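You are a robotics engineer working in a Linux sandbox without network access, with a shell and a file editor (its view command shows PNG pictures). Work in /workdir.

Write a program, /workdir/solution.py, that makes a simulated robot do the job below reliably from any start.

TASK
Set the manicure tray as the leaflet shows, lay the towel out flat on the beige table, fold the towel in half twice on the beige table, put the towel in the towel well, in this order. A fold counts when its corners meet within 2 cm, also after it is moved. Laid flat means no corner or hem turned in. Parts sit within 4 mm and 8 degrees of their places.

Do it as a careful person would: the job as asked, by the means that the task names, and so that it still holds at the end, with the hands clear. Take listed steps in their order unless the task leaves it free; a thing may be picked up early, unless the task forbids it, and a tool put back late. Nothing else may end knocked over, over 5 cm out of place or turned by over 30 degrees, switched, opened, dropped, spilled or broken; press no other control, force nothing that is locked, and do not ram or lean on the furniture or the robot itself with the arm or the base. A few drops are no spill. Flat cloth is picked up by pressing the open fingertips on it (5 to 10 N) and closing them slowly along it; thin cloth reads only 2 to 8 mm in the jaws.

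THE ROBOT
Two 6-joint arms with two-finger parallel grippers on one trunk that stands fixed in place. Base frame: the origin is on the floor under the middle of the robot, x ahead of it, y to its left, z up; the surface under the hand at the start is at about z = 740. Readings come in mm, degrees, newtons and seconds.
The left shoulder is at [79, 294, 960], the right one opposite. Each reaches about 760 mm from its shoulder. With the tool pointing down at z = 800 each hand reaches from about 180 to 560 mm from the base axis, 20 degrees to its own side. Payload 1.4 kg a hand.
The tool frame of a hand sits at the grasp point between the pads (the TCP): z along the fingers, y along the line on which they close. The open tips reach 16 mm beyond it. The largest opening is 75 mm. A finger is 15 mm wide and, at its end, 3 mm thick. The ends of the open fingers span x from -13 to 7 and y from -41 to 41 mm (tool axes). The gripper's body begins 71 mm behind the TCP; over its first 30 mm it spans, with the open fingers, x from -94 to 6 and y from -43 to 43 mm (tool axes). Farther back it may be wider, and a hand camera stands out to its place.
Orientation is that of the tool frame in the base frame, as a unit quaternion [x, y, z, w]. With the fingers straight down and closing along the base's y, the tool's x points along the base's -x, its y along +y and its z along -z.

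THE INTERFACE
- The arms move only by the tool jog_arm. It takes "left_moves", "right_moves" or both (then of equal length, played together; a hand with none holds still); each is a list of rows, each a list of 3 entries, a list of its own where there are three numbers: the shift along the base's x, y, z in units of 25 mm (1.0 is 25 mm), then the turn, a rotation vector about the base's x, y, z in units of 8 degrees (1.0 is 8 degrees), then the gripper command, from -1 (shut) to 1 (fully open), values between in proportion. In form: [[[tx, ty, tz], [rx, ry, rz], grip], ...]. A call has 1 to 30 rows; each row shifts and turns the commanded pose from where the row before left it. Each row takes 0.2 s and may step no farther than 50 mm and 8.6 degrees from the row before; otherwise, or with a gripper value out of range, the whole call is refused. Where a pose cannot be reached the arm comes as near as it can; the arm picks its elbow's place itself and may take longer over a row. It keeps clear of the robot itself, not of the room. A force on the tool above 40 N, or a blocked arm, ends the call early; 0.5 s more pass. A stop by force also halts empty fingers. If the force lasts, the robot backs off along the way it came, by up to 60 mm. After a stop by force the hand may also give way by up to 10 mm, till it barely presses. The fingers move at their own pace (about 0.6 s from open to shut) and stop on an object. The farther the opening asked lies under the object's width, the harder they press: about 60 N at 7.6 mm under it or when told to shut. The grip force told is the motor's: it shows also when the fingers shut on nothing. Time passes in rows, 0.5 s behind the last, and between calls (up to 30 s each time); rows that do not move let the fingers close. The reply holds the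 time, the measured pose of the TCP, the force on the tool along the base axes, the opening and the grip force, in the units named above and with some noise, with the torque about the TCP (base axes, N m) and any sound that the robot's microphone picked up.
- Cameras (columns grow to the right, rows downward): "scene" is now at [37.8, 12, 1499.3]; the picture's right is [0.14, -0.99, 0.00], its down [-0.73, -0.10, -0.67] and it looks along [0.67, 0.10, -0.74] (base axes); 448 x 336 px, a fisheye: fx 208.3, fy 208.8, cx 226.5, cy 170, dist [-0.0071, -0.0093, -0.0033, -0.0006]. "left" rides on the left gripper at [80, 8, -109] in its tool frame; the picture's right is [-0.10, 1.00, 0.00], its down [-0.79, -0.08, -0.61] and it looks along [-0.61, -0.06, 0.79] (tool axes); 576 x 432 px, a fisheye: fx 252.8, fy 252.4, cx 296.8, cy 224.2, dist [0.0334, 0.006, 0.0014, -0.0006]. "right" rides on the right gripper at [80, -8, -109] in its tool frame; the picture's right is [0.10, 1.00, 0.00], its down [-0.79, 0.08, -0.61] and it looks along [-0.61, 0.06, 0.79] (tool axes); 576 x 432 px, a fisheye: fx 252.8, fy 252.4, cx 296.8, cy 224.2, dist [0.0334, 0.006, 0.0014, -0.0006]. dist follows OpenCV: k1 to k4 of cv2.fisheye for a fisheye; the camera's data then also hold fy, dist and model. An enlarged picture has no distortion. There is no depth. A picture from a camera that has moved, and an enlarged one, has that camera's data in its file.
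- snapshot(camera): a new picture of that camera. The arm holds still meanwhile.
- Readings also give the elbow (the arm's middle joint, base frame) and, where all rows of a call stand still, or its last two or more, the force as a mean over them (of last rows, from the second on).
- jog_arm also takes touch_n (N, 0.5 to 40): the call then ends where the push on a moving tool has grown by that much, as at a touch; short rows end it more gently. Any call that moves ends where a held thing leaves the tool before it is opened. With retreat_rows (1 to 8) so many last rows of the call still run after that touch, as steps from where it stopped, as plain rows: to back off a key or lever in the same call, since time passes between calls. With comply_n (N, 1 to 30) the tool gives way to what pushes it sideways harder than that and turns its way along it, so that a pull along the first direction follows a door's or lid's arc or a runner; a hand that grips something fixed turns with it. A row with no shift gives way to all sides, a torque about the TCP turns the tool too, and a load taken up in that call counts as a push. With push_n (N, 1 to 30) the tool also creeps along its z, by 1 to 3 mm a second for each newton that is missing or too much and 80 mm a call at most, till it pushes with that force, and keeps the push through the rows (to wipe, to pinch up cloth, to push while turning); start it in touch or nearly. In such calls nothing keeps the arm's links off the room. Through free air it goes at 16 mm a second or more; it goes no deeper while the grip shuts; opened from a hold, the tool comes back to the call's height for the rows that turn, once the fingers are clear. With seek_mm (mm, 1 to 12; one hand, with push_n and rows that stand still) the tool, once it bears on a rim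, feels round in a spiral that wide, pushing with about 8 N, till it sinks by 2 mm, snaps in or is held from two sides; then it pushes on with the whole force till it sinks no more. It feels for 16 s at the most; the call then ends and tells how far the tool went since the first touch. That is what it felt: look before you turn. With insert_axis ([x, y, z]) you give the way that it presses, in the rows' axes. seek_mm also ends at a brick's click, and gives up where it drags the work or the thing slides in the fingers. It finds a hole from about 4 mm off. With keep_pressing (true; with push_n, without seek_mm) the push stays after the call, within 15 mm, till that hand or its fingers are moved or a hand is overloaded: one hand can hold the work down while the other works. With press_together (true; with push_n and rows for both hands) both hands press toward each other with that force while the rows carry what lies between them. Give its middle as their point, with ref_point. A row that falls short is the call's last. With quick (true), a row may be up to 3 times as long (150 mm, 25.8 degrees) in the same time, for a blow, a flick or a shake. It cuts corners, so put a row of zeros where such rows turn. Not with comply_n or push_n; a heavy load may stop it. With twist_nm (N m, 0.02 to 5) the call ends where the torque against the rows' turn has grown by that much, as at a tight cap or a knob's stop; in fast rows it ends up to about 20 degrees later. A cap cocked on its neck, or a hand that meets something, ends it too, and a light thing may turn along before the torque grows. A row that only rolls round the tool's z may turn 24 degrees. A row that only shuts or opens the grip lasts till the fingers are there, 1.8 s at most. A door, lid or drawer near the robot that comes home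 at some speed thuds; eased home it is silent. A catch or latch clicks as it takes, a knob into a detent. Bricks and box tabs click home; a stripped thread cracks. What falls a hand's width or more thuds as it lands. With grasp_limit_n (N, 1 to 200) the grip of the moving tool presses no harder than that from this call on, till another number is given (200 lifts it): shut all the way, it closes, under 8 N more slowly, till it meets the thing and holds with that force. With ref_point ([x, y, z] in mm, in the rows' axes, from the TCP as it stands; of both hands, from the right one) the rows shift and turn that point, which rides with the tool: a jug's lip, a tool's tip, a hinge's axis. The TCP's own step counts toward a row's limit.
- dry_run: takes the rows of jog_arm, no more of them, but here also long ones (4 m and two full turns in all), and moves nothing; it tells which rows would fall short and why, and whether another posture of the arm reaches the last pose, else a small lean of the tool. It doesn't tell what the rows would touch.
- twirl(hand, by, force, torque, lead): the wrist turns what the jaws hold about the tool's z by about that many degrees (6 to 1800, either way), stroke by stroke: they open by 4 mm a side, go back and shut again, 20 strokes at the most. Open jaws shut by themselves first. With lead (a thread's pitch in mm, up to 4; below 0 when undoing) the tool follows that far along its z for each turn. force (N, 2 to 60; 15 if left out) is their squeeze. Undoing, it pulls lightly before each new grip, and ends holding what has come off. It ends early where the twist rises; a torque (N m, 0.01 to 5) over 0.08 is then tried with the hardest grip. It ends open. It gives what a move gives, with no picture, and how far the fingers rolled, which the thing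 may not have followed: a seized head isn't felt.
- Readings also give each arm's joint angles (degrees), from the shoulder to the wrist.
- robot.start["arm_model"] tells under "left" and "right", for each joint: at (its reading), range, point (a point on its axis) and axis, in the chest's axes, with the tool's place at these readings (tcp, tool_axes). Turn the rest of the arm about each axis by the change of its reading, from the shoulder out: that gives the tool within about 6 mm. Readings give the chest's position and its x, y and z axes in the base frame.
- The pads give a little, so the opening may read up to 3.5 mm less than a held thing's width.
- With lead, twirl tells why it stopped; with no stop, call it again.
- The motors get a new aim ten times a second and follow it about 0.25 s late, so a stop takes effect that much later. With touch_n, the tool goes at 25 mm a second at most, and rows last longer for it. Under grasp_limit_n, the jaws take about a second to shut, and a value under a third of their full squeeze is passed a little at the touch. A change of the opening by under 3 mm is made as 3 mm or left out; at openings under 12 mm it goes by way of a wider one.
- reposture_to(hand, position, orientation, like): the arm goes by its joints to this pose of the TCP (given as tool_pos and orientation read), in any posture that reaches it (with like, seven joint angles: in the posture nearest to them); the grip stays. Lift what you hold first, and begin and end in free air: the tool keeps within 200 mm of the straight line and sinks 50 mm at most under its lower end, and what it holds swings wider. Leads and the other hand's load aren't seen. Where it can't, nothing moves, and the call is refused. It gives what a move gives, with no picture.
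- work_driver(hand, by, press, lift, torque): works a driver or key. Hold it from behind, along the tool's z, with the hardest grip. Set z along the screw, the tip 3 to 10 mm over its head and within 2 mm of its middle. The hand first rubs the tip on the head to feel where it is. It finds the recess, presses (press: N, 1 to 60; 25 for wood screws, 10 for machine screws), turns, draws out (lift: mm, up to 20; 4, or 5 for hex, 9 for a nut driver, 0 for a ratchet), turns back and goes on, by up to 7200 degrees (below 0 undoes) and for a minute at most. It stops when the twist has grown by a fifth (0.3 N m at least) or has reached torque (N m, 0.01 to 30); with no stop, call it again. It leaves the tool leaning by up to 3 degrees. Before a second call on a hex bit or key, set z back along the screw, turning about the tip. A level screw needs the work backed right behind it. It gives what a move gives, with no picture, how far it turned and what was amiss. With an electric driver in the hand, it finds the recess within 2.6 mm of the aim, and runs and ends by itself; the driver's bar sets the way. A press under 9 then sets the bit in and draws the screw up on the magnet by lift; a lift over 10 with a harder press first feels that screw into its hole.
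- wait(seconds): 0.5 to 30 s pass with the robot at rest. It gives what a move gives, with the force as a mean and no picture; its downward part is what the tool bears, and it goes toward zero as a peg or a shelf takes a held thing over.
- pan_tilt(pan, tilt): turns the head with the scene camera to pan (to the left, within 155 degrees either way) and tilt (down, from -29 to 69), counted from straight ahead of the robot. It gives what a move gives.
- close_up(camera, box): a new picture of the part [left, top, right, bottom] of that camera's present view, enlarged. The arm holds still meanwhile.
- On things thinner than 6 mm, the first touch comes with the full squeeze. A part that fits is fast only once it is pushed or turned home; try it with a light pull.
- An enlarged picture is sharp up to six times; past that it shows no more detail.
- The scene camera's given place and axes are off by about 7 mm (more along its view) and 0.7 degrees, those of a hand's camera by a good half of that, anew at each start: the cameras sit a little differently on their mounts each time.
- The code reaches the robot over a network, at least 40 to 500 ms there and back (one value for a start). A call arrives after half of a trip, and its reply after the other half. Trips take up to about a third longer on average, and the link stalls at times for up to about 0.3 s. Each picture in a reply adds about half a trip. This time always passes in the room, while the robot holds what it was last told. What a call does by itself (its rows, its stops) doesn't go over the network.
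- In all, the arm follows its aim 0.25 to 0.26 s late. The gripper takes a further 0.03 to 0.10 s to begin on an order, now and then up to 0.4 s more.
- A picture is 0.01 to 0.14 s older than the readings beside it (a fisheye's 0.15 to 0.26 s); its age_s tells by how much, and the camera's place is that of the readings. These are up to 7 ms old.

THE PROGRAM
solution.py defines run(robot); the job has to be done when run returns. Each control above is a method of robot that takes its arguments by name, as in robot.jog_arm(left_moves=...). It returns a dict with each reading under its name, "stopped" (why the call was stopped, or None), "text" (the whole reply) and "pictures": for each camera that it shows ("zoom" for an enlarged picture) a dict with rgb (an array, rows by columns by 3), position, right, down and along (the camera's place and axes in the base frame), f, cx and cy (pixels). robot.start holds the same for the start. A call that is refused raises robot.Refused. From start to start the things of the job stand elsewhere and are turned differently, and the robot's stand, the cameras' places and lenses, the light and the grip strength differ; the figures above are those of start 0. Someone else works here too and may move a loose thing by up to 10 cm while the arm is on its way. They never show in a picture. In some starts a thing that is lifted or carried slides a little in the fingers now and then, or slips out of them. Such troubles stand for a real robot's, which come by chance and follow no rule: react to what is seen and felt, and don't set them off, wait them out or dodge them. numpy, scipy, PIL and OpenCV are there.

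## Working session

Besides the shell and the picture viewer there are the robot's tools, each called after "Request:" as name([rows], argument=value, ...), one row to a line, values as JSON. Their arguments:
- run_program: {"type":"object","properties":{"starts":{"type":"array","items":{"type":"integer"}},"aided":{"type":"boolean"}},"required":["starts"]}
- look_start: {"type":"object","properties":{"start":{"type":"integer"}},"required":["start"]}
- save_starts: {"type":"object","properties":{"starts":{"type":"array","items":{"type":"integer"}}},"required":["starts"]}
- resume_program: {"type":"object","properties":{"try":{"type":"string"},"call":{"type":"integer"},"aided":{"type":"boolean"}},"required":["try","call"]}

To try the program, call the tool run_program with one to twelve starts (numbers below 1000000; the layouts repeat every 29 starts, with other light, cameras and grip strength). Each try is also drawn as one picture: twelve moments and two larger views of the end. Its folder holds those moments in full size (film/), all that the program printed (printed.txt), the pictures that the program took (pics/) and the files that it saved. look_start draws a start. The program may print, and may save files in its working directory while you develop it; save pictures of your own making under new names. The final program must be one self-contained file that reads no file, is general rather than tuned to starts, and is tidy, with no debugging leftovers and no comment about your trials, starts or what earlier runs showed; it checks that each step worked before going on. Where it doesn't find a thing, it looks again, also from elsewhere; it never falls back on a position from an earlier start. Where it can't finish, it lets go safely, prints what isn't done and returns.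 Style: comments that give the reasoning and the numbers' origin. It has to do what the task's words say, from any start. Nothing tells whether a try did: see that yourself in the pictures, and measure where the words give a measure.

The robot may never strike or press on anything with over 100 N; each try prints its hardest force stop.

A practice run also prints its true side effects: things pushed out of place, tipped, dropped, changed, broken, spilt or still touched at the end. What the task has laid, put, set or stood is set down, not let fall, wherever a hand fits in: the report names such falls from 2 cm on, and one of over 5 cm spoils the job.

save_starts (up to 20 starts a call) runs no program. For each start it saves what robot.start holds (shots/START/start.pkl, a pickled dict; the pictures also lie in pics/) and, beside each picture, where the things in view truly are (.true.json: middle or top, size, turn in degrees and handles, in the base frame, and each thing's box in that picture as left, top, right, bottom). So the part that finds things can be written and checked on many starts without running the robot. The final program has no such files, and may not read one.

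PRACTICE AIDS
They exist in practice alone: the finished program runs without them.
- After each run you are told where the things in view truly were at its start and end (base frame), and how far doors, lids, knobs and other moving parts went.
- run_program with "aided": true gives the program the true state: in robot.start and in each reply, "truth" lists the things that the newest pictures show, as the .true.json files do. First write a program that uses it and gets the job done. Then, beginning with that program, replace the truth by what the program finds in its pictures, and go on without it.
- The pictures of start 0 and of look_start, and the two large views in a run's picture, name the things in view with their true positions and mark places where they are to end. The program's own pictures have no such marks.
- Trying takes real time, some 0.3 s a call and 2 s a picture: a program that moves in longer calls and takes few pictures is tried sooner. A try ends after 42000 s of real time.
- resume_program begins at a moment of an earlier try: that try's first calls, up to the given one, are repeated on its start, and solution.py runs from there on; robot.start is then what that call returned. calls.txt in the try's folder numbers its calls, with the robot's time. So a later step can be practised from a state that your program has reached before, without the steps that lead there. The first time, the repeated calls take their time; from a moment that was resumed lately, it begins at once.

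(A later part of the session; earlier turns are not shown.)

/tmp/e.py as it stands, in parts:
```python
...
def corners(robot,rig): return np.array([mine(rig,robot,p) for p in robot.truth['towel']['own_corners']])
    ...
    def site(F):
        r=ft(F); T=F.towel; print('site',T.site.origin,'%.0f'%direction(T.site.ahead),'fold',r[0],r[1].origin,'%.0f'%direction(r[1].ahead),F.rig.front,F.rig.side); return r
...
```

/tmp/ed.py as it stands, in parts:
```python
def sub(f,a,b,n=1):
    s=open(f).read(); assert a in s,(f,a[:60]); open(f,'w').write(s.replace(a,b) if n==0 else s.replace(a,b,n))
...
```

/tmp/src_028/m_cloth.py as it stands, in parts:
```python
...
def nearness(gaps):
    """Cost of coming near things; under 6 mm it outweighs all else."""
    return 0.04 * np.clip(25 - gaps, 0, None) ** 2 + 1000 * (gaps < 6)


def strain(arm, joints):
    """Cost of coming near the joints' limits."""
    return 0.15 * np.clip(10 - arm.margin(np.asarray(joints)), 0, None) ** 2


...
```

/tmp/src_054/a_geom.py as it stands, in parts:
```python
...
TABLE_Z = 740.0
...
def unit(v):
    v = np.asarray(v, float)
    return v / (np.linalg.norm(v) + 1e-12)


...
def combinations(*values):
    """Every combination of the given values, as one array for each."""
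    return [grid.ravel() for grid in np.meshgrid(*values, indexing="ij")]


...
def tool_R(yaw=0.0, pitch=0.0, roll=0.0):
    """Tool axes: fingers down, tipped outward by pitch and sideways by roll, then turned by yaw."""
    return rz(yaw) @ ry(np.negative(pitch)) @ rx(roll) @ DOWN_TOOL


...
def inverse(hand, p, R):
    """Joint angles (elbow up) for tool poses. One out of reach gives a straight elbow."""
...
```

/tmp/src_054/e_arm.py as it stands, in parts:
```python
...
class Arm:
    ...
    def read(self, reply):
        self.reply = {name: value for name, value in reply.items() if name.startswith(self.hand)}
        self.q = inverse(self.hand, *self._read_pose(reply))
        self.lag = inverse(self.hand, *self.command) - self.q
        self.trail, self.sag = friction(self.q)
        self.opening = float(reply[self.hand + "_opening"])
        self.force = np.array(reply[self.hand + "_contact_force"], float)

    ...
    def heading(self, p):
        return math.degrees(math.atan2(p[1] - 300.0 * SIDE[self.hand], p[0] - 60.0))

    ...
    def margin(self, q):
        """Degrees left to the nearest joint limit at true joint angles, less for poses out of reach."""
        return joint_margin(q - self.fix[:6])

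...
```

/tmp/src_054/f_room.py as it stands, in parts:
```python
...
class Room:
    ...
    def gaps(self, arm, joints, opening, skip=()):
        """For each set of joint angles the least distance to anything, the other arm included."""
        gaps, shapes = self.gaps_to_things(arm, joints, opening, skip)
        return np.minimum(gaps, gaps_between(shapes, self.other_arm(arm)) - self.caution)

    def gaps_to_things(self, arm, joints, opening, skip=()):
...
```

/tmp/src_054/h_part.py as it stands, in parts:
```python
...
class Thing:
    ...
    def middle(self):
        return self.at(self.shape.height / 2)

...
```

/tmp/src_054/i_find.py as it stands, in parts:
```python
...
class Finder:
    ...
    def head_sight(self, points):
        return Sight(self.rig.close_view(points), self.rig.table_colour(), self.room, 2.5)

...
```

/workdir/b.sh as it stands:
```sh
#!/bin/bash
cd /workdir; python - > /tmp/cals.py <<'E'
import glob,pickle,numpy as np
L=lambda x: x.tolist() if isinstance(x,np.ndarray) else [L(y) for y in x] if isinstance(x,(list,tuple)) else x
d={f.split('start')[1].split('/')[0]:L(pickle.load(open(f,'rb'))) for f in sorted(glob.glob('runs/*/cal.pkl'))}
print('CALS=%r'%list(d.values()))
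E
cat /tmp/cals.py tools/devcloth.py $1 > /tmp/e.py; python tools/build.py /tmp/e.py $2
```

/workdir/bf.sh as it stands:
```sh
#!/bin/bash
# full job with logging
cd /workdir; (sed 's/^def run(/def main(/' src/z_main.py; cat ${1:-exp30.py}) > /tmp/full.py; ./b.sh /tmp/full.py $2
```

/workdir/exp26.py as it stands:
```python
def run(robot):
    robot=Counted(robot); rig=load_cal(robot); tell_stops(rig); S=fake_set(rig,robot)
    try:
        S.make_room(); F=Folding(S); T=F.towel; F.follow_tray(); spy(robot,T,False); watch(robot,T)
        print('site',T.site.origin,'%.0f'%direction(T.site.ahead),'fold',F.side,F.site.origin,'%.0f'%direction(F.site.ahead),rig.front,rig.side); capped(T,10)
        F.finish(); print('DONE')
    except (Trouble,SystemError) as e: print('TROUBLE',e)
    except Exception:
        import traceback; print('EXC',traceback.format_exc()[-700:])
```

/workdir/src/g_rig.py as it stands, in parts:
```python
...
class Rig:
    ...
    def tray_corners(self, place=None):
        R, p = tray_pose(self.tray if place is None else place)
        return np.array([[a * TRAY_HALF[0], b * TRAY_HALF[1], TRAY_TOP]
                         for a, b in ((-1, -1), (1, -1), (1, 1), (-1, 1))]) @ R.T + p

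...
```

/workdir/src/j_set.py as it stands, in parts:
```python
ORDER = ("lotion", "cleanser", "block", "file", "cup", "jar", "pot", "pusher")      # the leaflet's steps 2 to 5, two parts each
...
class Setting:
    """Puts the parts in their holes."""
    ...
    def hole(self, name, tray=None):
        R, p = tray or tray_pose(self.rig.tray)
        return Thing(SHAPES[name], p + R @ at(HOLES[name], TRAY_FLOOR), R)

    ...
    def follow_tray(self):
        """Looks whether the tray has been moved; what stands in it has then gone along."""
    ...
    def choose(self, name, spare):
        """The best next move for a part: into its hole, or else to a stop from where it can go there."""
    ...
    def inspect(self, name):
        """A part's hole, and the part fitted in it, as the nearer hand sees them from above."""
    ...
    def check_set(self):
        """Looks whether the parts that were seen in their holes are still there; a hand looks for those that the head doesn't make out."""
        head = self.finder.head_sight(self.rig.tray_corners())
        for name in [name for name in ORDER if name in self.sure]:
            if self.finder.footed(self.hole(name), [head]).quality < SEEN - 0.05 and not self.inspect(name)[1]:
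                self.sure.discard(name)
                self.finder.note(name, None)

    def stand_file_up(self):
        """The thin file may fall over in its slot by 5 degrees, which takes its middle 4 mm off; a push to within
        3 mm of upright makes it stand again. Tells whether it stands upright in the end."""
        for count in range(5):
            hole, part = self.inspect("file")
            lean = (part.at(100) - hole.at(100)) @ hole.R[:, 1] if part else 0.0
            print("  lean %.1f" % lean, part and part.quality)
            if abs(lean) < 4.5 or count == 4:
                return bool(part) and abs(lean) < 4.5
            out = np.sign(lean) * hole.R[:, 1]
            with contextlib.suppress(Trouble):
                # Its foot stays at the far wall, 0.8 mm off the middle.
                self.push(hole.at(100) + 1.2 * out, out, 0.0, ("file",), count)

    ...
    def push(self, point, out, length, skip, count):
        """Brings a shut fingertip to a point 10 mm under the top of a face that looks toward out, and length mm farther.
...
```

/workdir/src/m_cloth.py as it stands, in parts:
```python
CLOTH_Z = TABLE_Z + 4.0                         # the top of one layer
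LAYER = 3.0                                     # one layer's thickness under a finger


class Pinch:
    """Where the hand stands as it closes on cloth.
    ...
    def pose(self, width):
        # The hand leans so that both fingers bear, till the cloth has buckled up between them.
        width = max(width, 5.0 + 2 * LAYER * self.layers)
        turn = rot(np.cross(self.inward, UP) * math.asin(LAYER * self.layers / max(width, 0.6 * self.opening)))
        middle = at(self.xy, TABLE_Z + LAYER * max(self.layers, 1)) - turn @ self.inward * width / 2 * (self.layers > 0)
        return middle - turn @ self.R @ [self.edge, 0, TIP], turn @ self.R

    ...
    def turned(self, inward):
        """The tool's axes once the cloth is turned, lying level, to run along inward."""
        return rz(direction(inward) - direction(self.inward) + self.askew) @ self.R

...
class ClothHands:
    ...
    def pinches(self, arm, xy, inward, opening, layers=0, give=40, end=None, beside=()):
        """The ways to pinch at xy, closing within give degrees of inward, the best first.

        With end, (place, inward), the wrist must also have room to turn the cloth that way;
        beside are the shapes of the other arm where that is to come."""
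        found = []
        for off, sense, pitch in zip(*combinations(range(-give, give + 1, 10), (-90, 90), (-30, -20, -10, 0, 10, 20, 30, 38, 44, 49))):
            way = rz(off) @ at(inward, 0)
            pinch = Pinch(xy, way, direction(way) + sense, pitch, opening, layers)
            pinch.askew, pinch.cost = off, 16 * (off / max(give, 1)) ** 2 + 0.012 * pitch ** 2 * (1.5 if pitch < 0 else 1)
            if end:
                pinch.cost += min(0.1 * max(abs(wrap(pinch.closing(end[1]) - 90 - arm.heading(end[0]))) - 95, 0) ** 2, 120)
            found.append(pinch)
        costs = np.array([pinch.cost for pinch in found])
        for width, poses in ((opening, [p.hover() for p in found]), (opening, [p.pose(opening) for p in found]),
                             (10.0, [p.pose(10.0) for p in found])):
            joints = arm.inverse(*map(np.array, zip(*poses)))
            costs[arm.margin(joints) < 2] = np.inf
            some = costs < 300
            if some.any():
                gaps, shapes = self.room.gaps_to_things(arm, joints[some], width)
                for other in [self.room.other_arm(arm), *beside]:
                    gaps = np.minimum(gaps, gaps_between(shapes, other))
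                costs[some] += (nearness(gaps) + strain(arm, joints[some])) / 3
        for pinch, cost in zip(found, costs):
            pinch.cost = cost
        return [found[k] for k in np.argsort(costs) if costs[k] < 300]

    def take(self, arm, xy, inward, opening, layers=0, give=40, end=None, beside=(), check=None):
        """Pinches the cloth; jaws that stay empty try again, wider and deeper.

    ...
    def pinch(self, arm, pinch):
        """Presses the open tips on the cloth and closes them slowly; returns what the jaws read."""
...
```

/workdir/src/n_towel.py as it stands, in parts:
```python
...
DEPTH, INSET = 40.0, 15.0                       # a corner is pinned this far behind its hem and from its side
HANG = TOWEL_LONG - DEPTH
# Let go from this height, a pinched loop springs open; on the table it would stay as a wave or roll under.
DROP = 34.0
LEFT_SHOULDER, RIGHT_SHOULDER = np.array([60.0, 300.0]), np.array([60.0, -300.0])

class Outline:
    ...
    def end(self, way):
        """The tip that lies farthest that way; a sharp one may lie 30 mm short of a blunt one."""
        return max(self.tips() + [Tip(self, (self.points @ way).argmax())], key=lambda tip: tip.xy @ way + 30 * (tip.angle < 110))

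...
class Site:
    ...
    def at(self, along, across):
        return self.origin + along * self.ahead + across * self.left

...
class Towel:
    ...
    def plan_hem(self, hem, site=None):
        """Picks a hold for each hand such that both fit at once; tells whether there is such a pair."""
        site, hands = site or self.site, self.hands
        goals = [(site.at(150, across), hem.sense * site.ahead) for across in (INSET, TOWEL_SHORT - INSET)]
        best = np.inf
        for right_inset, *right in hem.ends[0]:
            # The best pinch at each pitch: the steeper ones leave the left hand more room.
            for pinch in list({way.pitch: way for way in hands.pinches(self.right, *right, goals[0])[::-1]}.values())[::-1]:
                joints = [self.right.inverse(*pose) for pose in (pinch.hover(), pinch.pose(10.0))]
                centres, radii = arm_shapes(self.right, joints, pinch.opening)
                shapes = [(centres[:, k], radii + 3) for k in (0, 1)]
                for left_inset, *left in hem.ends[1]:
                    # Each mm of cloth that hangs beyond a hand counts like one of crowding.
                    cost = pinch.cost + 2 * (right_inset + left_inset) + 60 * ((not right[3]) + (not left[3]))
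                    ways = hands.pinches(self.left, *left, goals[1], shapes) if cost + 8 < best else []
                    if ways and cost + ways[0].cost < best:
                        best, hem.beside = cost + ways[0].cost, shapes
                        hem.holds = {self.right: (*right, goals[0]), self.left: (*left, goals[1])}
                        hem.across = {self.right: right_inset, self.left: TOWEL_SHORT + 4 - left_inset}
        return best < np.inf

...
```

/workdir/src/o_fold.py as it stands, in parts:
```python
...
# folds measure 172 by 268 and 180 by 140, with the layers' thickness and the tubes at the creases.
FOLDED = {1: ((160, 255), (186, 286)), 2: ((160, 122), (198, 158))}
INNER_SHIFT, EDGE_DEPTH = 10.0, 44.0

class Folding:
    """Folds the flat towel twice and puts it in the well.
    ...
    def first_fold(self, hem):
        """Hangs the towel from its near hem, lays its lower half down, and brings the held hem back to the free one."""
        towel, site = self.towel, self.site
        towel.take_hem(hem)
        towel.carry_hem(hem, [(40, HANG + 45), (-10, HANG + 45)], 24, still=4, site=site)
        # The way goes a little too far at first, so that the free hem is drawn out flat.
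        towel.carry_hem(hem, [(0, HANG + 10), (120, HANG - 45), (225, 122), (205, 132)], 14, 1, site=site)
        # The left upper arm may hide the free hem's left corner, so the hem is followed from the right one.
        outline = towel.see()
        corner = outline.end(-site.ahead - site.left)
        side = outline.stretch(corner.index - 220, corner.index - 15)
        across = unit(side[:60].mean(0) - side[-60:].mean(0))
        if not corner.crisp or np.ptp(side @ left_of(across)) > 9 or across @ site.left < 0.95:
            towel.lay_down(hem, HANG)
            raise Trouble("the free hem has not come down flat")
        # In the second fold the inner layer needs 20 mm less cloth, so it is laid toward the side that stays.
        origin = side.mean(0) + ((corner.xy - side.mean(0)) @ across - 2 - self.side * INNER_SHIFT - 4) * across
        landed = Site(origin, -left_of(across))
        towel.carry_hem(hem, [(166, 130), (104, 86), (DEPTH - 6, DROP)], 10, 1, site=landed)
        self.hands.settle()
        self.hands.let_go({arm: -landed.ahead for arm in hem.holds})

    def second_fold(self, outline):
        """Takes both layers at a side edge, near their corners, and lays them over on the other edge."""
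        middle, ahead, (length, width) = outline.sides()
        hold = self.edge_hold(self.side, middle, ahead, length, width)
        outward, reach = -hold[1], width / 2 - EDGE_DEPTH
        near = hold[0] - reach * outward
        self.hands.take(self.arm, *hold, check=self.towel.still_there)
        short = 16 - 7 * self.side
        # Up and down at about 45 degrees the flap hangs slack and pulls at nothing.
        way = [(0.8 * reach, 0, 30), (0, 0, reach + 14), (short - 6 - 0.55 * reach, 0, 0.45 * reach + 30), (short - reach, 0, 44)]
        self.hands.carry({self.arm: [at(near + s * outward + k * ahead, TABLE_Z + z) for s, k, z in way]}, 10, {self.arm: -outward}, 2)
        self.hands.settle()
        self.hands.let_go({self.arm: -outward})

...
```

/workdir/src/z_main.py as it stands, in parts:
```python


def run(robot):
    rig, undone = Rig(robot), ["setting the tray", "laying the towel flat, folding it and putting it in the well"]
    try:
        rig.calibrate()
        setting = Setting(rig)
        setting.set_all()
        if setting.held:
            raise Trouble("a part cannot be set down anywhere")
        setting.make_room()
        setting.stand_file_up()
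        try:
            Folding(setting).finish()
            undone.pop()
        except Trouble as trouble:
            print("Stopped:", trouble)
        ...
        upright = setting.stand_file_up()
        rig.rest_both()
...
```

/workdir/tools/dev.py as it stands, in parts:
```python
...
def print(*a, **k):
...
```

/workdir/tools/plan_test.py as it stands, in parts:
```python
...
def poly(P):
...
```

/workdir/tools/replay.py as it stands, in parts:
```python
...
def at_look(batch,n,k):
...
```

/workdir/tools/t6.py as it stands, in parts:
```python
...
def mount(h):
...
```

View /workdir/v/m.png

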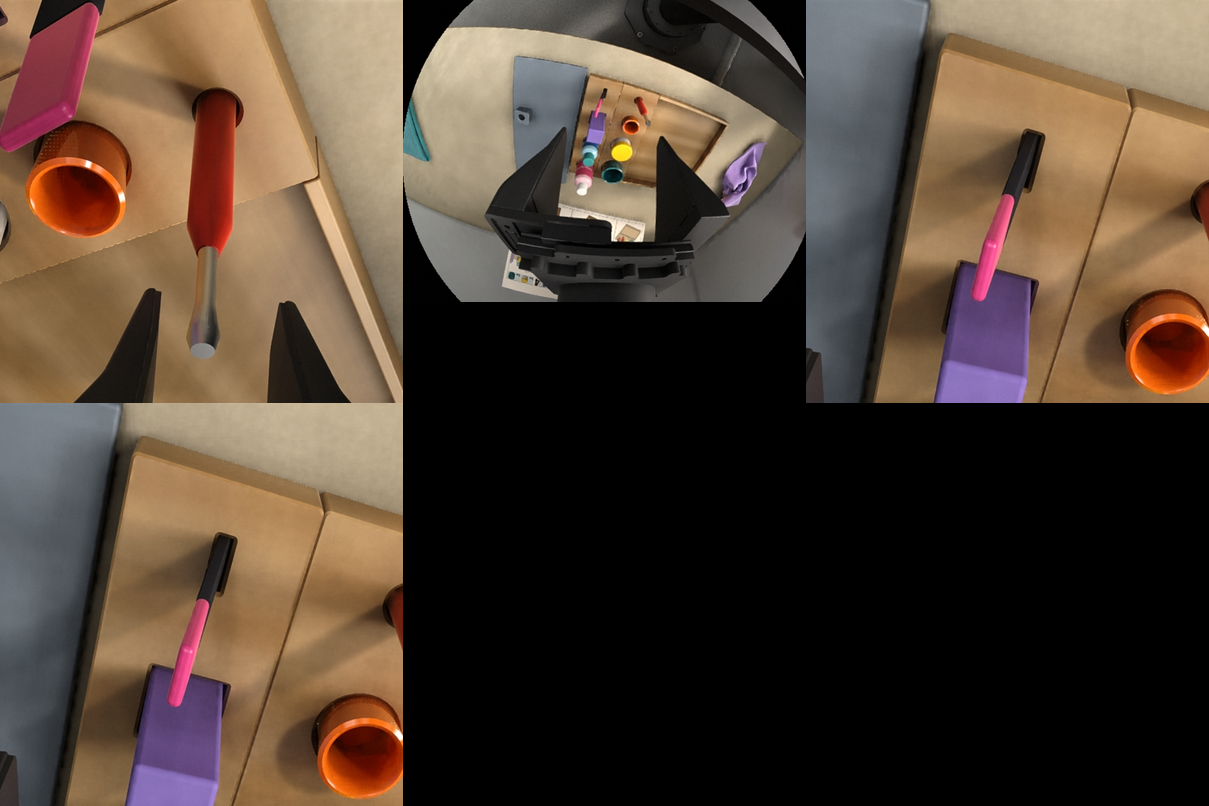

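```bash
cd /workdir; tail -9 runs/059_start107/log.txt | cut -c1-200; P=runs/059_start107/pics; ls $P | grep png | tail -16 | tr '\n' ' '; cat exp27.py | head -30; sed -n 1,60p tools/dev.py
```

```text
 pinch left [358.7 131.4] L 4.7 op 73.0 cost 0 yaw -90 tilt 0 -> 12.5
  let ['l miss [-3, 4, 1] slant 9 yaw -2'] [[327, -112]] [[384, -132, 817], [389, -136, 801], [381, -133, 782], [368, -110, 842]]
put_in_well call 761 t 1071 [[396, -169, 760], [401, -163, 753], [388, -165, 749], [383, -169, 772]] open 0.28 top 777.0 sides [10 13 23 17] area 228 rect [139. 173.]
   GAPS [ 8.  9. 13. 13. 19.  6.] [[8, -4], [13, 2], [0, 0], [-5, -4]] [760 753 749 772]
   true file [0. 0. 0.] 0
  lean -1.8 0.6228308405847893
   true file [0. 0. 0.] 0
Not done: standing the block in its hole.
PARTS t 1082 [('block', [0.0, -0.0, -0.0], 180)]
772_zoom.png 775_scene.png 782_scene.png 787_scene.png 788_zoom.png 789_scene.png 790_zoom.png 793_scene.png 802_scene.png 807_scene.png 808_zoom.png 812_right.png 813_zoom.png 817_zoom.png 818_scene.png 819_zoom.png def run(robot):
    robot=Counted(robot); rig=restore(robot); T=Towel(rig); o=T.look()
    step,args=T.next_step(o,[T.draw_corner,T.lay_diagonal],False); print(step.__name__,args)
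    global drive
    d=drive
    def drive(plans,**k):
        d(plans,**k)
        if T.hands.held and T.left.opening<35 or getattr(T,'was',0):
            T.was=1
            for i in range(5 if T.left.pose()[0][2]>1100 and T.hands.held else 1):
                film(rig,'%.1f'%robot.t); print('t %.1f'%robot.t,T.left.pose()[0].round(),T.left.opening,corners(robot,rig).round().astype(int).tolist())
    step(*args); rig.rest_both()


# ---- development only
import pickle, base64, sys
np.set_printoptions(precision=1, suppress=True, linewidth=170)
class Counted:
    def __init__(s, robot, n=0):
        s._r = robot; s.n = n; s.start = robot.start; s.Refused = robot.Refused; s.truth = {}; s.t=0
        s._note(robot.start)
    def _note(s, r):
        for t in (r.get('truth') or []): s.truth[t['name']] = t
        s.t = r.get('time_s', s.t)
    def __getattr__(s, name):
        if name.startswith('_'): raise AttributeError(name)
        def f(**kw):
            s.n += 1
            r = getattr(s._r, name)(**kw); s._note(r); s.last = r
            return r
        return f
class _P(pickle.Pickler):
    def persistent_id(s, o): return 'robot' if isinstance(o, Counted) else None
    def reducer_override(s, o):
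        if type(o).__module__ not in ('builtins', 'numpy') and not isinstance(o, type) and type(o).__name__ in globals() and hasattr(o, '__dict__'):
            return (str, ('',)) if False else NotImplemented
        return NotImplemented
def flat(o, memo):
    if isinstance(o, Counted): return ('@robot',)
    if id(o) in memo: return ('@ref', id(o))
    if type(o).__name__ in globals() and hasattr(o, '__dict__'):
        memo[id(o)] = o
        return ('@obj', type(o).__name__, id(o), {k: flat(v, memo) for k, v in o.__dict__.items() if not callable(v)})
    if isinstance(o, dict): return ('@dict', [(flat(k, memo), flat(v, memo)) for k, v in o.items()])
    if isinstance(o, list): return [flat(v, memo) for v in o]
    if isinstance(o, tuple): return ('@tup', [flat(v, memo) for v in o])
    return o
def unflat(o, robot, memo):
    if isinstance(o, tuple):
        if o[0] == '@robot': return robot
        if o[0] == '@ref': return memo[o[1]]
        if o[0] == '@dict': return dict([(unflat(k, robot, memo), unflat(v, robot, memo)) for k, v in o[1]])
        if o[0] == '@tup': return tuple(unflat(v, robot, memo) for v in o[1])
        x = object.__new__(globals()[o[1]]); memo[o[2]] = x
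        for k, v in o[3].items(): x.__dict__[k] = unflat(v, robot, memo)
        return x
    if isinstance(o, dict): return {k: unflat(v, robot, memo) for k, v in o.items()}
    if isinstance(o, list): return [unflat(v, robot, memo) for v in o]
    return o
def checkpoint(robot, name, obj):
    pickle.dump((robot.n, flat(obj, {})), open('ck_%s.pkl' % name, 'wb'))
def restore(robot):
    import zlib
    n, o = pickle.loads(zlib.decompress(base64.b64decode(STATE)))
    robot.n = n
    o = unflat(o, robot, {}); rig = getattr(o, 'rig', o); a, b = rig.arms.values(); a.other, b.other = b, a
    for x in (a, b):
        if not hasattr(x, 'reply'): x.read(robot.wait(seconds=0.5))
    return o
_log = open('log.txt', 'w')
_print = print
def print(*a, **k):
```

```bash
cd /workdir; P=runs/059_start107/pics; python tools/mont.py v/m.png 3 0.8 $P/808_zoom.png $P/813_zoom.png $P/817_zoom.png; sed -n 60,120p src/j_set.py | head -5; sed -n 1,54p src/j_set.py; grep -n "def head_sight" -A10 src/i_find.py; grep -n "def look_down_on" -A28 src/i_find.py; grep -n "def closer" -A10 src/i_find.py
```

```text
        part = self.finder.parts.get(name)
        return bool(part) and np.linalg.norm(part.p - self.hole(name).p) < 6 and part.tilt < 8

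    def filled(self):
        return [name for name in ORDER if self.is_set(name)]


ORDER = ("lotion", "cleanser", "block", "file", "cup", "jar", "pot", "pusher")      # the leaflet's steps 2 to 5, two parts each
PAD = np.array([-2.0, 0.0, 4.0])                # where a part's axis crosses the pads (tool axes)
PART_GRIP = 22.0                                # newtons that hold the heaviest bottle firmly and don't harm plastic
# Where to feel for a hole, in mm along and across the camera's sight: a picture tells least along it.
# The holes' play and chamfers take up 2.5 mm either way.
PECKS = ((0, 0), (3.5, 0), (-3.5, 0), (0, 0), (7, 0), (-7, 0), (2, 3), (-2, -3), (-2, 3), (2, -3), (10, 0), (-10, 0))


class Grasps:
    """The ways to hold a shape, as tool poses in its own axes, by kind and by turn.

    The pads close across its axis, the hand leaning from it by some angle. The turns
    of one kind look alike, so it may be taken with one of them and set down with another."""

    def __init__(self, shape):
        self.turns = np.arange(0, 360, 15 if shape.depth is None else 90 if shape.depth == 1 else 180)
        leans = (-135, -120, -105, -90, -75, -55, -45, -30, -15, 0, 15, 30, 42, 52, 62, 75, 90, 105, 120, 135)
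        side, lean, height = combinations((0, 90) if len(self.turns) == 2 else (0,), leans, shape.grips)
        self.R = rz(side[:, None] + self.turns) @ (ry(-lean) @ DOWN_TOOL)[:, None]
        self.p = height[:, None, None] * UP - self.R @ PAD
        self.width = 2 * np.where(side, *shape.half)
        # The hand backs off till its tips are past the end or the side, and a little more.
        cos, sin = np.abs(np.cos(np.radians(lean))) + 1e-6, np.abs(np.sin(np.radians(lean))) + 1e-6
        to_end = np.where(np.abs(lean) < 90, shape.height - height, height)
        self.back = np.maximum(np.minimum(to_end / cos, (shape.half[0] + 8 * cos) / sin) + 32, 48)
        # With a lean of 15 degrees the camera sees both the part's foot and the tray well.
        self.cost = np.minimum(0.008 * (lean - 15) ** 2, 45) + 0.25 * side + 0.1 * np.abs(height - shape.height / 2)


class Move:
    """A planned way to take a part: the tool's pose, the part's width in the jaws and their opening
    round it, how far the hand backs off, and where the part is to go."""

    def __init__(self, cost, arm=None, part=None, pose=None, width=0.0, opening=0.0, back=0.0, goal=None):
        self.cost, self.arm, self.part, self.pose, self.goal = cost, arm, part, pose, goal
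        self.width, self.opening, self.back = width, opening, back

    def hover(self):
        return self.pose[0] - self.back * self.pose[1][:, 2], self.pose[1]


class Setting:
    """Puts the parts in their holes."""

    def __init__(self, rig):
        self.rig, self.room, self.finder = rig, rig.room, Finder(rig)
        self.home = rig.tray                    # where the tray stood at first
        self.held = None                        # the part in the hand, in the tool's axes
        self.failures = dict.fromkeys(ORDER, 0)
        self.sure = set()                       # the parts that a hand has seen standing in their holes
        self.unclear = None                     # a part that the hand's camera did not make out where it was thought to be

38:    def head_sight(self, points):
39-        return Sight(self.rig.close_view(points), self.rig.table_colour(), self.room, 2.5)
40-
41:    def head_sights(self, low, high):
42-        """Enlarged pictures of a part of the table, in tiles of at most 300 mm."""
43-        xs, ys = (np.linspace(a, b, math.ceil((b - a) / 300) + 1) for a, b in zip(low, high))
44-        return [self.head_sight(np.transpose(combinations(xs[i:i + 2], ys[j:j + 2], [TABLE_Z, TABLE_Z + 70])))
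45-                for i in range(len(xs) - 1) for j in range(len(ys) - 1)]
46-
47-    def hand_sight(self, arm, doubt=0.01):
48-        view = arm.look()
49-        fingers = finger_mask(view, arm.pose(), arm.opening, len(arm.load) > 0)
50-        bare = shifts(np.arange(self.rig.front + 10, 900, 6), np.arange(-700, self.rig.side, 6)) + TABLE_Z * UP
51-        px = view.project(bare[self.room.floor(bare, 15.0) == TABLE_Z])
152:    def look_down_on(self, arm, target):
153-        """A sight of the target from 330 mm, in the half of the picture that the fingers leave free."""
154-        turn, pitch = combinations(range(-60, 61, 20), range(-10, 41, 10))
155-        R = tool_R(arm.heading(target) + turn, pitch)
156-        joints = arm.inverse(at(target, TABLE_Z + 20) - R @ (330 * unit([-0.31, 0, 0.95]) + arm.mount[0]), R)
157-        cost = 0.2 * np.abs(turn) + np.abs(pitch) + 999 * (arm.margin(joints) < 6) + 999 * (self.room.gaps(arm, joints, 75.0) < 30)
158-        if cost.min() > 999:
159-            raise NoWay("no place to look from")
160-        self.room.travel(arm, joints[cost.argmin()], 75.0, 45.0)
161-        arm.jaws(75)
162-        return self.hand_sight(arm, 2.0)
163-
164-    def survey(self, names):
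165-        """Makes sure where these parts are. Those that are not where they were are looked for, from the head
166-        and from a hand: first round the board, then all over the table. Returns those that are not found."""
167-        rig, middle = self.rig, self.board.middle[:2]
168-        for wide, low, high, targets in (
169-                (False, (rig.front - 10, middle[1] - 380), middle + (350, 130), middle + [(-80, -120), (140, -60), (120, -230)]),
170-                (True, (rig.front - 10, -760), (790, rig.side), [(330, -540), (520, -330), (310, -200), rig.tray[:2]])):
171-            rig.rest_both()
172-            rig.overview()
173-            known = [name for name in names if self.parts.get(name)]
174-            sights = self.head_sights(low, high)
175-            names = [name for name in names if name not in known or self.parts[name].fitted(
176-                sights + [self.head_sight(self.parts[name].corners())] * (not any(s.shows(self.parts[name].middle) for s in sights)),
177-                spread(np.eye(3), 1.0, 1.0), (4, 2)).quality < SEEN]
178-            if not names:
179-                break
180-            # Till they are found, they may be anywhere, and as tall as the tallest.
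64:    def closer(self, arm, sight, thing):
65-        return Sight(arm.look_closely(sight.view, thing.corners()), sight.table, self.room, sight.doubt, sight.fingers, sight.shade)
66-
67-    @staticmethod
68-    def best_of(guesses, sights, grid, mm, prior, count, reaches=(10, 6, 4, 3, 2, 1.5)):
69-        """Slides each guess over a grid, and fits the few that come out best."""
70-        scores = [guess.scan(sights, grid, mm) for guess in guesses]
71-        best = np.argsort([-score.max() for score in scores])[:count]
72-        return max((Thing(guesses[k].shape, guesses[k].p + grid[scores[k].argmax()], guesses[k].R).fitted(sights, prior, reaches)
73-                    for k in best), key=lambda thing: thing.quality)
74-
```

View /workdir/v/m.png

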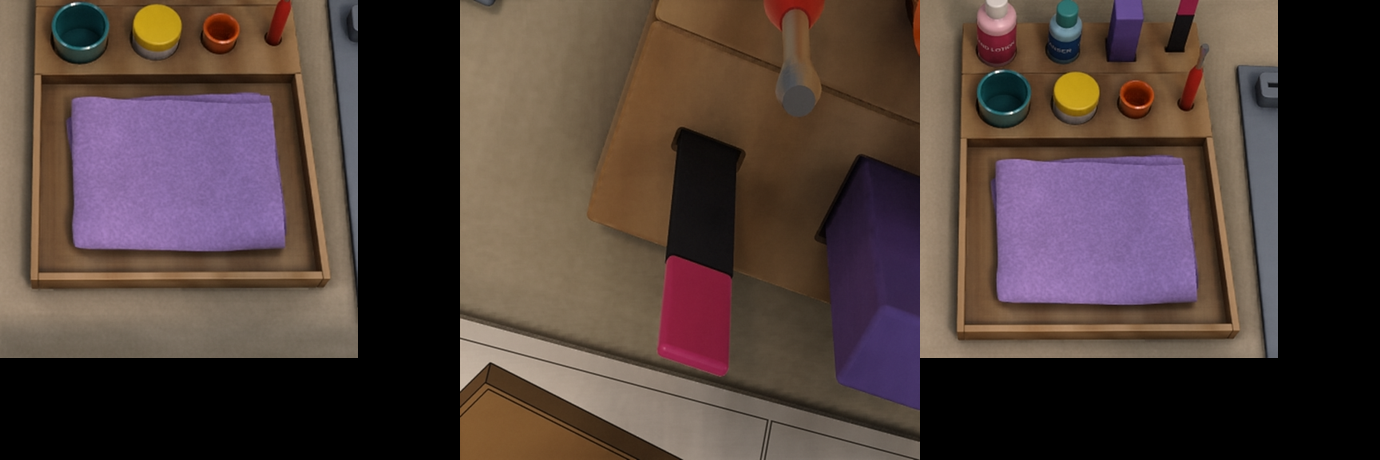

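```bash
cd /workdir; sed -n '21,30p;30,40p;58,74p' runs/059_start107/log.txt | cut -c1-150; sed -n 66,84p src/j_set.py; sed -n 180,192p src/i_find.py; sed -n 1,36p src/i_find.py; sed -n 296,328p src/j_set.py
```

```text
   true file [0. 0. 0.] 0
block t 357 call 302 right cost 42 lean -45 width 25/43 STOP0
  look [8.8 0.  1. ] tilt 92 q 0.68
  look [ 6.9 -0.3 -0.7] tilt 93 q 0.51
  grip 18.9
  held op 18.6 foot [  8.2  -0.1 -12.2] turn [ 0.3 -3.5 -0. ] 
  lower  [1.3 2.2 2.7]
  lower  [-1.4 -0.9  2.1]
  in [-1.3 -0.8  1.1] 0.0
block t 426 call 359 right cost 17 lean -0 width 25/43 
block t 426 call 359 right cost 17 lean -0 width 25/43 
  look [-0.7 -0.2 -0.6] tilt 0 q 0.76
  grip 18.9
  tray n 224 share 0.79 [2.5 3.4 1.2]
  lower P [-2.2  0.5  5.7]
  tray n 228 share 0.75 [4.1 4.3 1.6]
  lower  [ 0.6 -1.7 -0.4]
  lower  [-1.5 -1.9 -0.6]
  in [-2.3  1.6 -1.6] 0.0
cup t 501 call 421 right cost 15 lean -15 width 49/67 
  look [ 0.8 -0.5 -0.1] tilt 1 q 0.80
  in [-0.  -0.3  7.5] 5.579424949008967
pusher t 679 call 564 right cost 4 lean 15 width 12/30 
  look [ 0.4 -2.  -0.2] tilt 0 q 0.49
  grip 10.9
  board 0.55 0.43
  tray n 72 share 0.71 [ 2.3  1.5 -0.2]
  lower  [-0.  -0.2  2.8]
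  lower  [-0.3 -0.9  2.1]
  in [-0.2 -1.   1.1] 0.0
   true file [0. 0. 0.] 0
  room 18 -38.69956378653683 [392.3 -85.2 -90.6]
   true file [0. 0. 0.] 0
  lean -1.8 0.578745564090831
PARTS t 750 [('block', [0.0, -0.0, -0.0], 180)]
site [250.  64.] 0 fold 1 [290.  64.] 0 182.0 470.0
None call 619 t 750 [[493, 270, 743], [389, 262, 742], [228, 282, 750], [451, 322, 747]] open 0.31 top 807.0 sides [104 162 225  66] area 256 rect [27
 pinch left [427.5 302.4] L 2 op 56.0 cost 17 yaw -6 tilt 20 -> 2.6
    def follow_tray(self):
        """Looks whether the tray has been moved; what stands in it has then gone along."""
        rig, filled = self.rig, self.filled()
        rig.overview()
        fit = fit_tray(rig.close_view(rig.tray_corners()), rig.tray, filled)
        place = tray_place(fit if fit.count > 130 and fit.share > 0.45 else rig.find_tray(filled))
        if (np.abs(wrap(place - rig.tray)) > [3.0, 3.0, 1.0]).any():
            rig.set_tray(place)
            for name in filled:
                self.finder.note(name, self.hole(name))

    def rate(self, arm, name, foot, p, R, opening, back, most, spare):
        """Tool poses round a part whose foot is there, raised by up to most mm till the tips clear what is under them, and their costs.

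        They must keep spare mm off things, and spare degrees off the joints' limits."""
        tips = p[:, None] + np.transpose(combinations([-9, 6], np.r_[-1, -0.6, 0.6, 1] * (opening / 2 + 3), [TIP])) @ np.swapaxes(R, 1, 2)
        rise = np.maximum((self.room.floor(tips, 2.0) + 1.5 - tips[..., 2]).max(1), 0)
        p, cost, away = p + rise[:, None] * UP, 1.5 * rise + 999 * (rise > most + 3 - spare), back[:, None] * R[..., 2]
        sight_line = foot + 25 * UP + np.linspace(0.15, 0.6, 4)[:, None, None] * (p + R @ arm.mount[0] - foot)
            # Till they are found, they may be anywhere, and as tall as the tallest.
            self.room.solids["unknown"] = upright_box(at(low, TABLE_Z), at(high, TABLE_Z + 125))
            for target in targets:
                with contextlib.suppress(Trouble):
                    sights.append(self.look_down_on(rig.arms["right"], target))
            del self.room.solids["unknown"]
            for name in names:
                part = self.search(name, sights, low, high)
                self.note(name, part if part and part.quality > SEEN else None)
            names = [name for name in names if not self.parts[name]]
            if not names:
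                break
        return names


BOARD = Shape([(0, 150, "slate"), (8, 150, "slate")], depth=70 / 150)
HOLDERS = {"file holder": (113, 40), "pusher holder": (-35, -40)}       # on the board, from its middle
LEAFLET = Shape([(0, 210, "white"), (297, 210, "white")], depth=0.004)
SEEN = 0.3                                      # true fits have a quality of 0.4 to 0.8, false ones up to 0.25


def shifts(xs, ys):
    return np.transpose(combinations(xs, ys, [0.0]))


def finger_mask(view, pose, opening, holding):
    """Where the gripper hides things from its own camera. What it holds is hidden by the fingers' fronts alone."""
    mask = np.zeros(view.rgb.shape[:2], np.float32)
    x, y, z, _, side = HAND_SHAPE.T
    points = np.c_[x - 1, y + side * (opening + 2), z - 1]
    rail = np.transpose(combinations([-90, 7], np.arange(-60, 61, 20), [-100, -69]))
    for piece in [points[(side == s) & ((x > 5) | (not holding))] for s in (-0.5, 0.5)] + [rail]:
        cv2.fillConvexPoly(mask, cv2.convexHull(view.project(piece @ pose[1].T + pose[0]).round().astype(np.int32)), 1.0)
    return mask if holding else cv2.dilate(mask, np.ones((9, 9)))


class Finder:
    """Finds the parts and what stands round them, and keeps the room's picture of them."""

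    def __init__(self, rig):
        self.rig, self.room = rig, rig.room
        self.parts, self.board = {}, None

    def note(self, name, part):
        """Enters a part as standing or lying there; None while it is in a hand."""
        self.parts[name] = part
        self.room.solids.pop(name, None)
        if part:
            self.room.solids[name] = part.solid()
                sight, before = self.see_held(arm), (p, R)
                goal = self.hole(name, self.see_tray(sight, name)) if in_hole else goal
                p, R, short = self.aim(name, move, goal, 2.0)
                if (np.array(pose_gap(before, (p, R))) < (5, 3)).all():
                    break
            ahead = unit((goal.p - sight.view.p)[:2])
            shift = at(peck[0] * ahead + peck[1] * left_of(ahead), 0)
            # Foam clings to a rim instead of sliding off it. Other wide parts are tipped in only after misses.
            tipped = in_hole and goal.shape.half[1] > 10 and (count % 3 < 2 if name == "block" else count % 3 == 2)
            if tipped and self.tip_in(arm, name, goal, p, R):
                shift, firmly = np.zeros(3), True
            else:
                arm.through([(p + shift + (HOLE_DEPTH + 5) * UP, R)], step=4.0)
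                arm.settle(p + shift + (HOLE_DEPTH + 4) * UP, R, mm=0.7)
                firmly = False
            # The first stage ends 8 mm under the rim, so a miss presses with a few newtons only.
            for height, slack in ((max(HOLE_DEPTH - 8, short), 4.0), (short or -1, 5.5)):
                left, pressed = self.lower(arm, p + shift + height * UP, R)
                firmly |= pressed
                if left > slack:
                    break
            else:
                # Under a push the tool also gets there if the part, standing on the rim, slides or swings in the fingers.
                if firmly:
                    self.see_held(arm)
                here, axes = arm.pose()
                print("  in", here + axes @ self.held.p - goal.p, short)
                if np.linalg.norm(here + axes @ self.held.p - goal.p - short * UP) < 9 + np.linalg.norm(shift):
                    return self.leave(name, move, goal, in_hole)
            arm.through([(arm.pose()[0] + 22 * UP, R)], step=8.0)
        arm.through([(p + 45 * UP, R)], step=8.0)
        raise NoWay("the %s does not go down into its place" % name)
```

```bash
cd /workdir; cat > /tmp/t20.py <<'E'
exec(open('/workdir/tools/replay.py').read())
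for n in (88,95,97,100,102,104,105,107,109,110,111,93):
    m,rig,o,c=at_look('059',n,0); S=Setting(rig); out=[]
    for name in ORDER:
        target=S.hole(name).p; r=[]
        for arm in rig.arms.values():
            turn, pitch = combinations(range(-60, 61, 20), range(-10, 41, 10))
            R = tool_R(arm.heading(target) + turn, pitch)
            joints = arm.inverse(at(target, TABLE_Z + 20) - R @ (330 * unit([-0.31, 0, 0.95]) + arm.mount[0]), R)
            g=rig.room.gaps(arm,joints,75.0)[arm.margin(joints)>=6]; r.append(int(g.max()) if len(g) else -99)
        out.append('%s %d'%(name,max(r)))
    print(n,*out)
E
python /tmp/t20.py
```

```text
88 lotion 92 cleanser 91 block 83 file 90 cup 92 jar 92 pot 92 pusher 92
95 lotion 89 cleanser 88 block 82 file 84 cup 91 jar 92 pot 92 pusher 92
97 lotion 92 cleanser 90 block 91 file 83 cup 92 jar 92 pot 92 pusher 92
100 lotion 87 cleanser 86 block 91 file 92 cup 86 jar 85 pot 85 pusher 92
102 lotion 86 cleanser 83 block 80 file 85 cup 92 jar 90 pot 92 pusher 92
104 lotion 85 cleanser 83 block 81 file 91 cup 92 jar 90 pot 90 pusher 92
105 lotion 85 cleanser 86 block 83 file 87 cup 92 jar 91 pot 92 pusher 92
107 lotion 91 cleanser 87 block 86 file 90 cup 92 jar 92 pot 92 pusher 92
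109 lotion 92 cleanser 87 block 83 file 79 cup 92 jar 92 pot 92 pusher 92
110 lotion 92 cleanser 92 block 92 file 92 cup 92 jar 91 pot 89 pusher 92
111 lotion 92 cleanser 90 block 86 file 87 cup 92 jar 92 pot 92 pusher 92
93 lotion 92 cleanser 91 block 87 file 92 cup 92 jar 84 pot 89 pusher 92
```

```bash
cd /workdir; cp -r src /tmp/src_059; cat /tmp/ed.py; cat > /tmp/e1.py <<'E'
exec(open('/tmp/ed.py').read())
sub('src/j_set.py','''        return bool(part) and np.linalg.norm(part.p - self.hole(name).p) < 6 and part.tilt < 8''',
'''        return name in self.sure or (bool(part) and np.linalg.norm(part.p - self.hole(name).p) < 6 and part.tilt < 8)''')
sub('src/j_set.py','''        head = self.finder.head_sight(self.rig.tray_corners())
''','''        head = self.finder.head_sight(np.vstack([self.hole(name).corners() for name in ORDER]))
''')
sub('src/j_set.py','''        for count in range(5):
            hole, part = self.inspect("file")''','''        aim = 0.0
        for count in range(5):
            hole, part = self.inspect("file")''')
sub('src/j_set.py','''            out = np.sign(lean) * hole.R[:, 1]
            with contextlib.suppress(Trouble):
                # Its foot stays at the far wall, 0.8 mm off the middle.
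                self.push(hole.at(100) + 1.2 * out, out, 0.0, ("file",), count)''',
'''            # The side to which it has fallen after a push tells which way the finger is off.
            out, aim = np.sign(lean) * hole.R[:, 1], aim - 2.0 * np.sign(lean) * (count > 0)
            with contextlib.suppress(Trouble):
                # Its foot stays at the far wall, 0.8 mm off the middle.
                self.push(hole.at(100) + 1.2 * out + aim * hole.R[:, 1], out, 0.0, ("file",), count)''')
sub('src/m_cloth.py','''                costs[some] += (nearness(gaps) + strain(arm, joints[some])) / 3
''','''                costs[some] += (nearness(gaps) + strain(arm, joints[some])) / 3
        if end and layers and some.any():
            # A hand that has to slant at the end lets its corner fall some mm off.
            R, holds = (np.array(column)[some] for column in zip(*[(pinch.turned(end[1]), pinch.hold) for pinch in found]))
            joints = arm.inverse(at(end[0], TABLE_Z + DROP) - np.einsum("kij,kj->ki", R, holds), R)
            costs[some] += np.minimum(nearness(self.room.gaps_to_things(arm, joints, 10.0)[0]) + strain(arm, joints), 20)
''')
sub('src/m_cloth.py','''LAYER = 3.0                                     # one layer's thickness under a finger
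''','''LAYER = 3.0                                     # one layer's thickness under a finger
# Let go from this height, a pinched loop springs open; on the table it would stay as a wave or roll under.
DROP = 34.0
''')
sub('src/n_towel.py','''# Let go from this height, a pinched loop springs open; on the table it would stay as a wave or roll under.
DROP = 34.0
''','')
sub('src/n_towel.py','goals = [(site.at(150, across),','goals = [(site.at(DEPTH + 15, across),')
sub('src/o_fold.py','FOLDED = {1: ((160, 255), (186, 286)), 2: ((160, 122), (198, 158))}','FOLDED = {1: ((166, 255), (185, 282)), 2: ((165, 122), (198, 152))}')
sub('src/o_fold.py','INNER_SHIFT, EDGE_DEPTH = 10.0, 44.0','INNER_SHIFT, EDGE_DEPTH = 7.0, 44.0')
sub('src/o_fold.py','(DEPTH - 6, DROP)]','(DEPTH - 2, DROP)]')
sub('src/o_fold.py','short = 16 - 7 * self.side','short = 13 - 7 * self.side')
sub('src/o_fold.py','[(0, HANG + 10), (120, HANG - 45), (225, 122), (205, 132)]','[(0, HANG + 10), (70, HANG - 10), (140, HANG - 55), (225, 122), (205, 132)]')
E
python /tmp/e1.py; cat > /tmp/t21.py <<'E'
exec(open('/workdir/tools/replay.py').read())
for n in (88,95,97,104,105,107,109,110,111):
    m,rig,o,c=at_look('059',n,2); S=Setting(rig); S.follow_tray=lambda:None; F=Folding(S); T=F.towel; T.still_there=lambda:None; F.follow_tray()
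    T.see=lambda: poly([F.site.at(20,0),F.site.at(200,0),F.site.at(200,260),F.site.at(20,260)])
    step,args=F.choose(o,[T.turn_over,T.lay_flat]); H=T.hands; lg=H.let_go
    def let(ways,*a):
        print(n,F.side,[(x.hand,H.held[x].pitch,round(H.held[x].cost),round(math.degrees(math.acos(min(1,x.pose()[1][2]@H.held[x].R[2]))))) for x in ways])
    H.let_go=let; step(*args)
E
python tools/build.py exp26.py >/dev/null; time python /tmp/t21.py
```

```text
def sub(f,a,b,n=1):
    s=open(f).read(); assert a in s,(f,a[:60]); open(f,'w').write(s.replace(a,b) if n==0 else s.replace(a,b,n))
def cut(f,a,b,new):
    s=open(f).read(); i=s.index(a); j=s.index(b,i) if b else len(s); open(f,'w').write(s[:i]+new+s[j:])
88 1 [('right', np.int64(20), 7, 1), ('left', np.int64(10), 1, 1)]
95 -1 [('right', np.int64(30), 11, 9), ('left', np.int64(-10), 6, 9)]
97 -1 [('right', np.int64(30), 11, 1), ('left', np.int64(-10), 3, 1)]
104 -1 [('right', np.int64(30), 12, 1), ('left', np.int64(30), 20, 1)]
105 -1 [('right', np.int64(30), 11, 1), ('left', np.int64(20), 13, 10)]
107 1 [('right', np.int64(10), 1, 1), ('left', np.int64(10), 3, 1)]
109 -1 [('right', np.int64(30), 11, 1), ('left', np.int64(20), 10, 1)]
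110 1 [('right', np.int64(10), 8, 1), ('left', np.int64(10), 11, 1)]
111 1 [('right', np.int64(20), 8, 1), ('left', np.int64(10), 3, 1)]
real	1m25.945s
user	1m42.225s
sys	0m1.485s
```

```bash
cd /workdir; ./bf.sh; python -c "import ast;ast.parse(open('solution.py').read())"; wc solution.py
```

```text
  3213  24584 225463 solution.py
```

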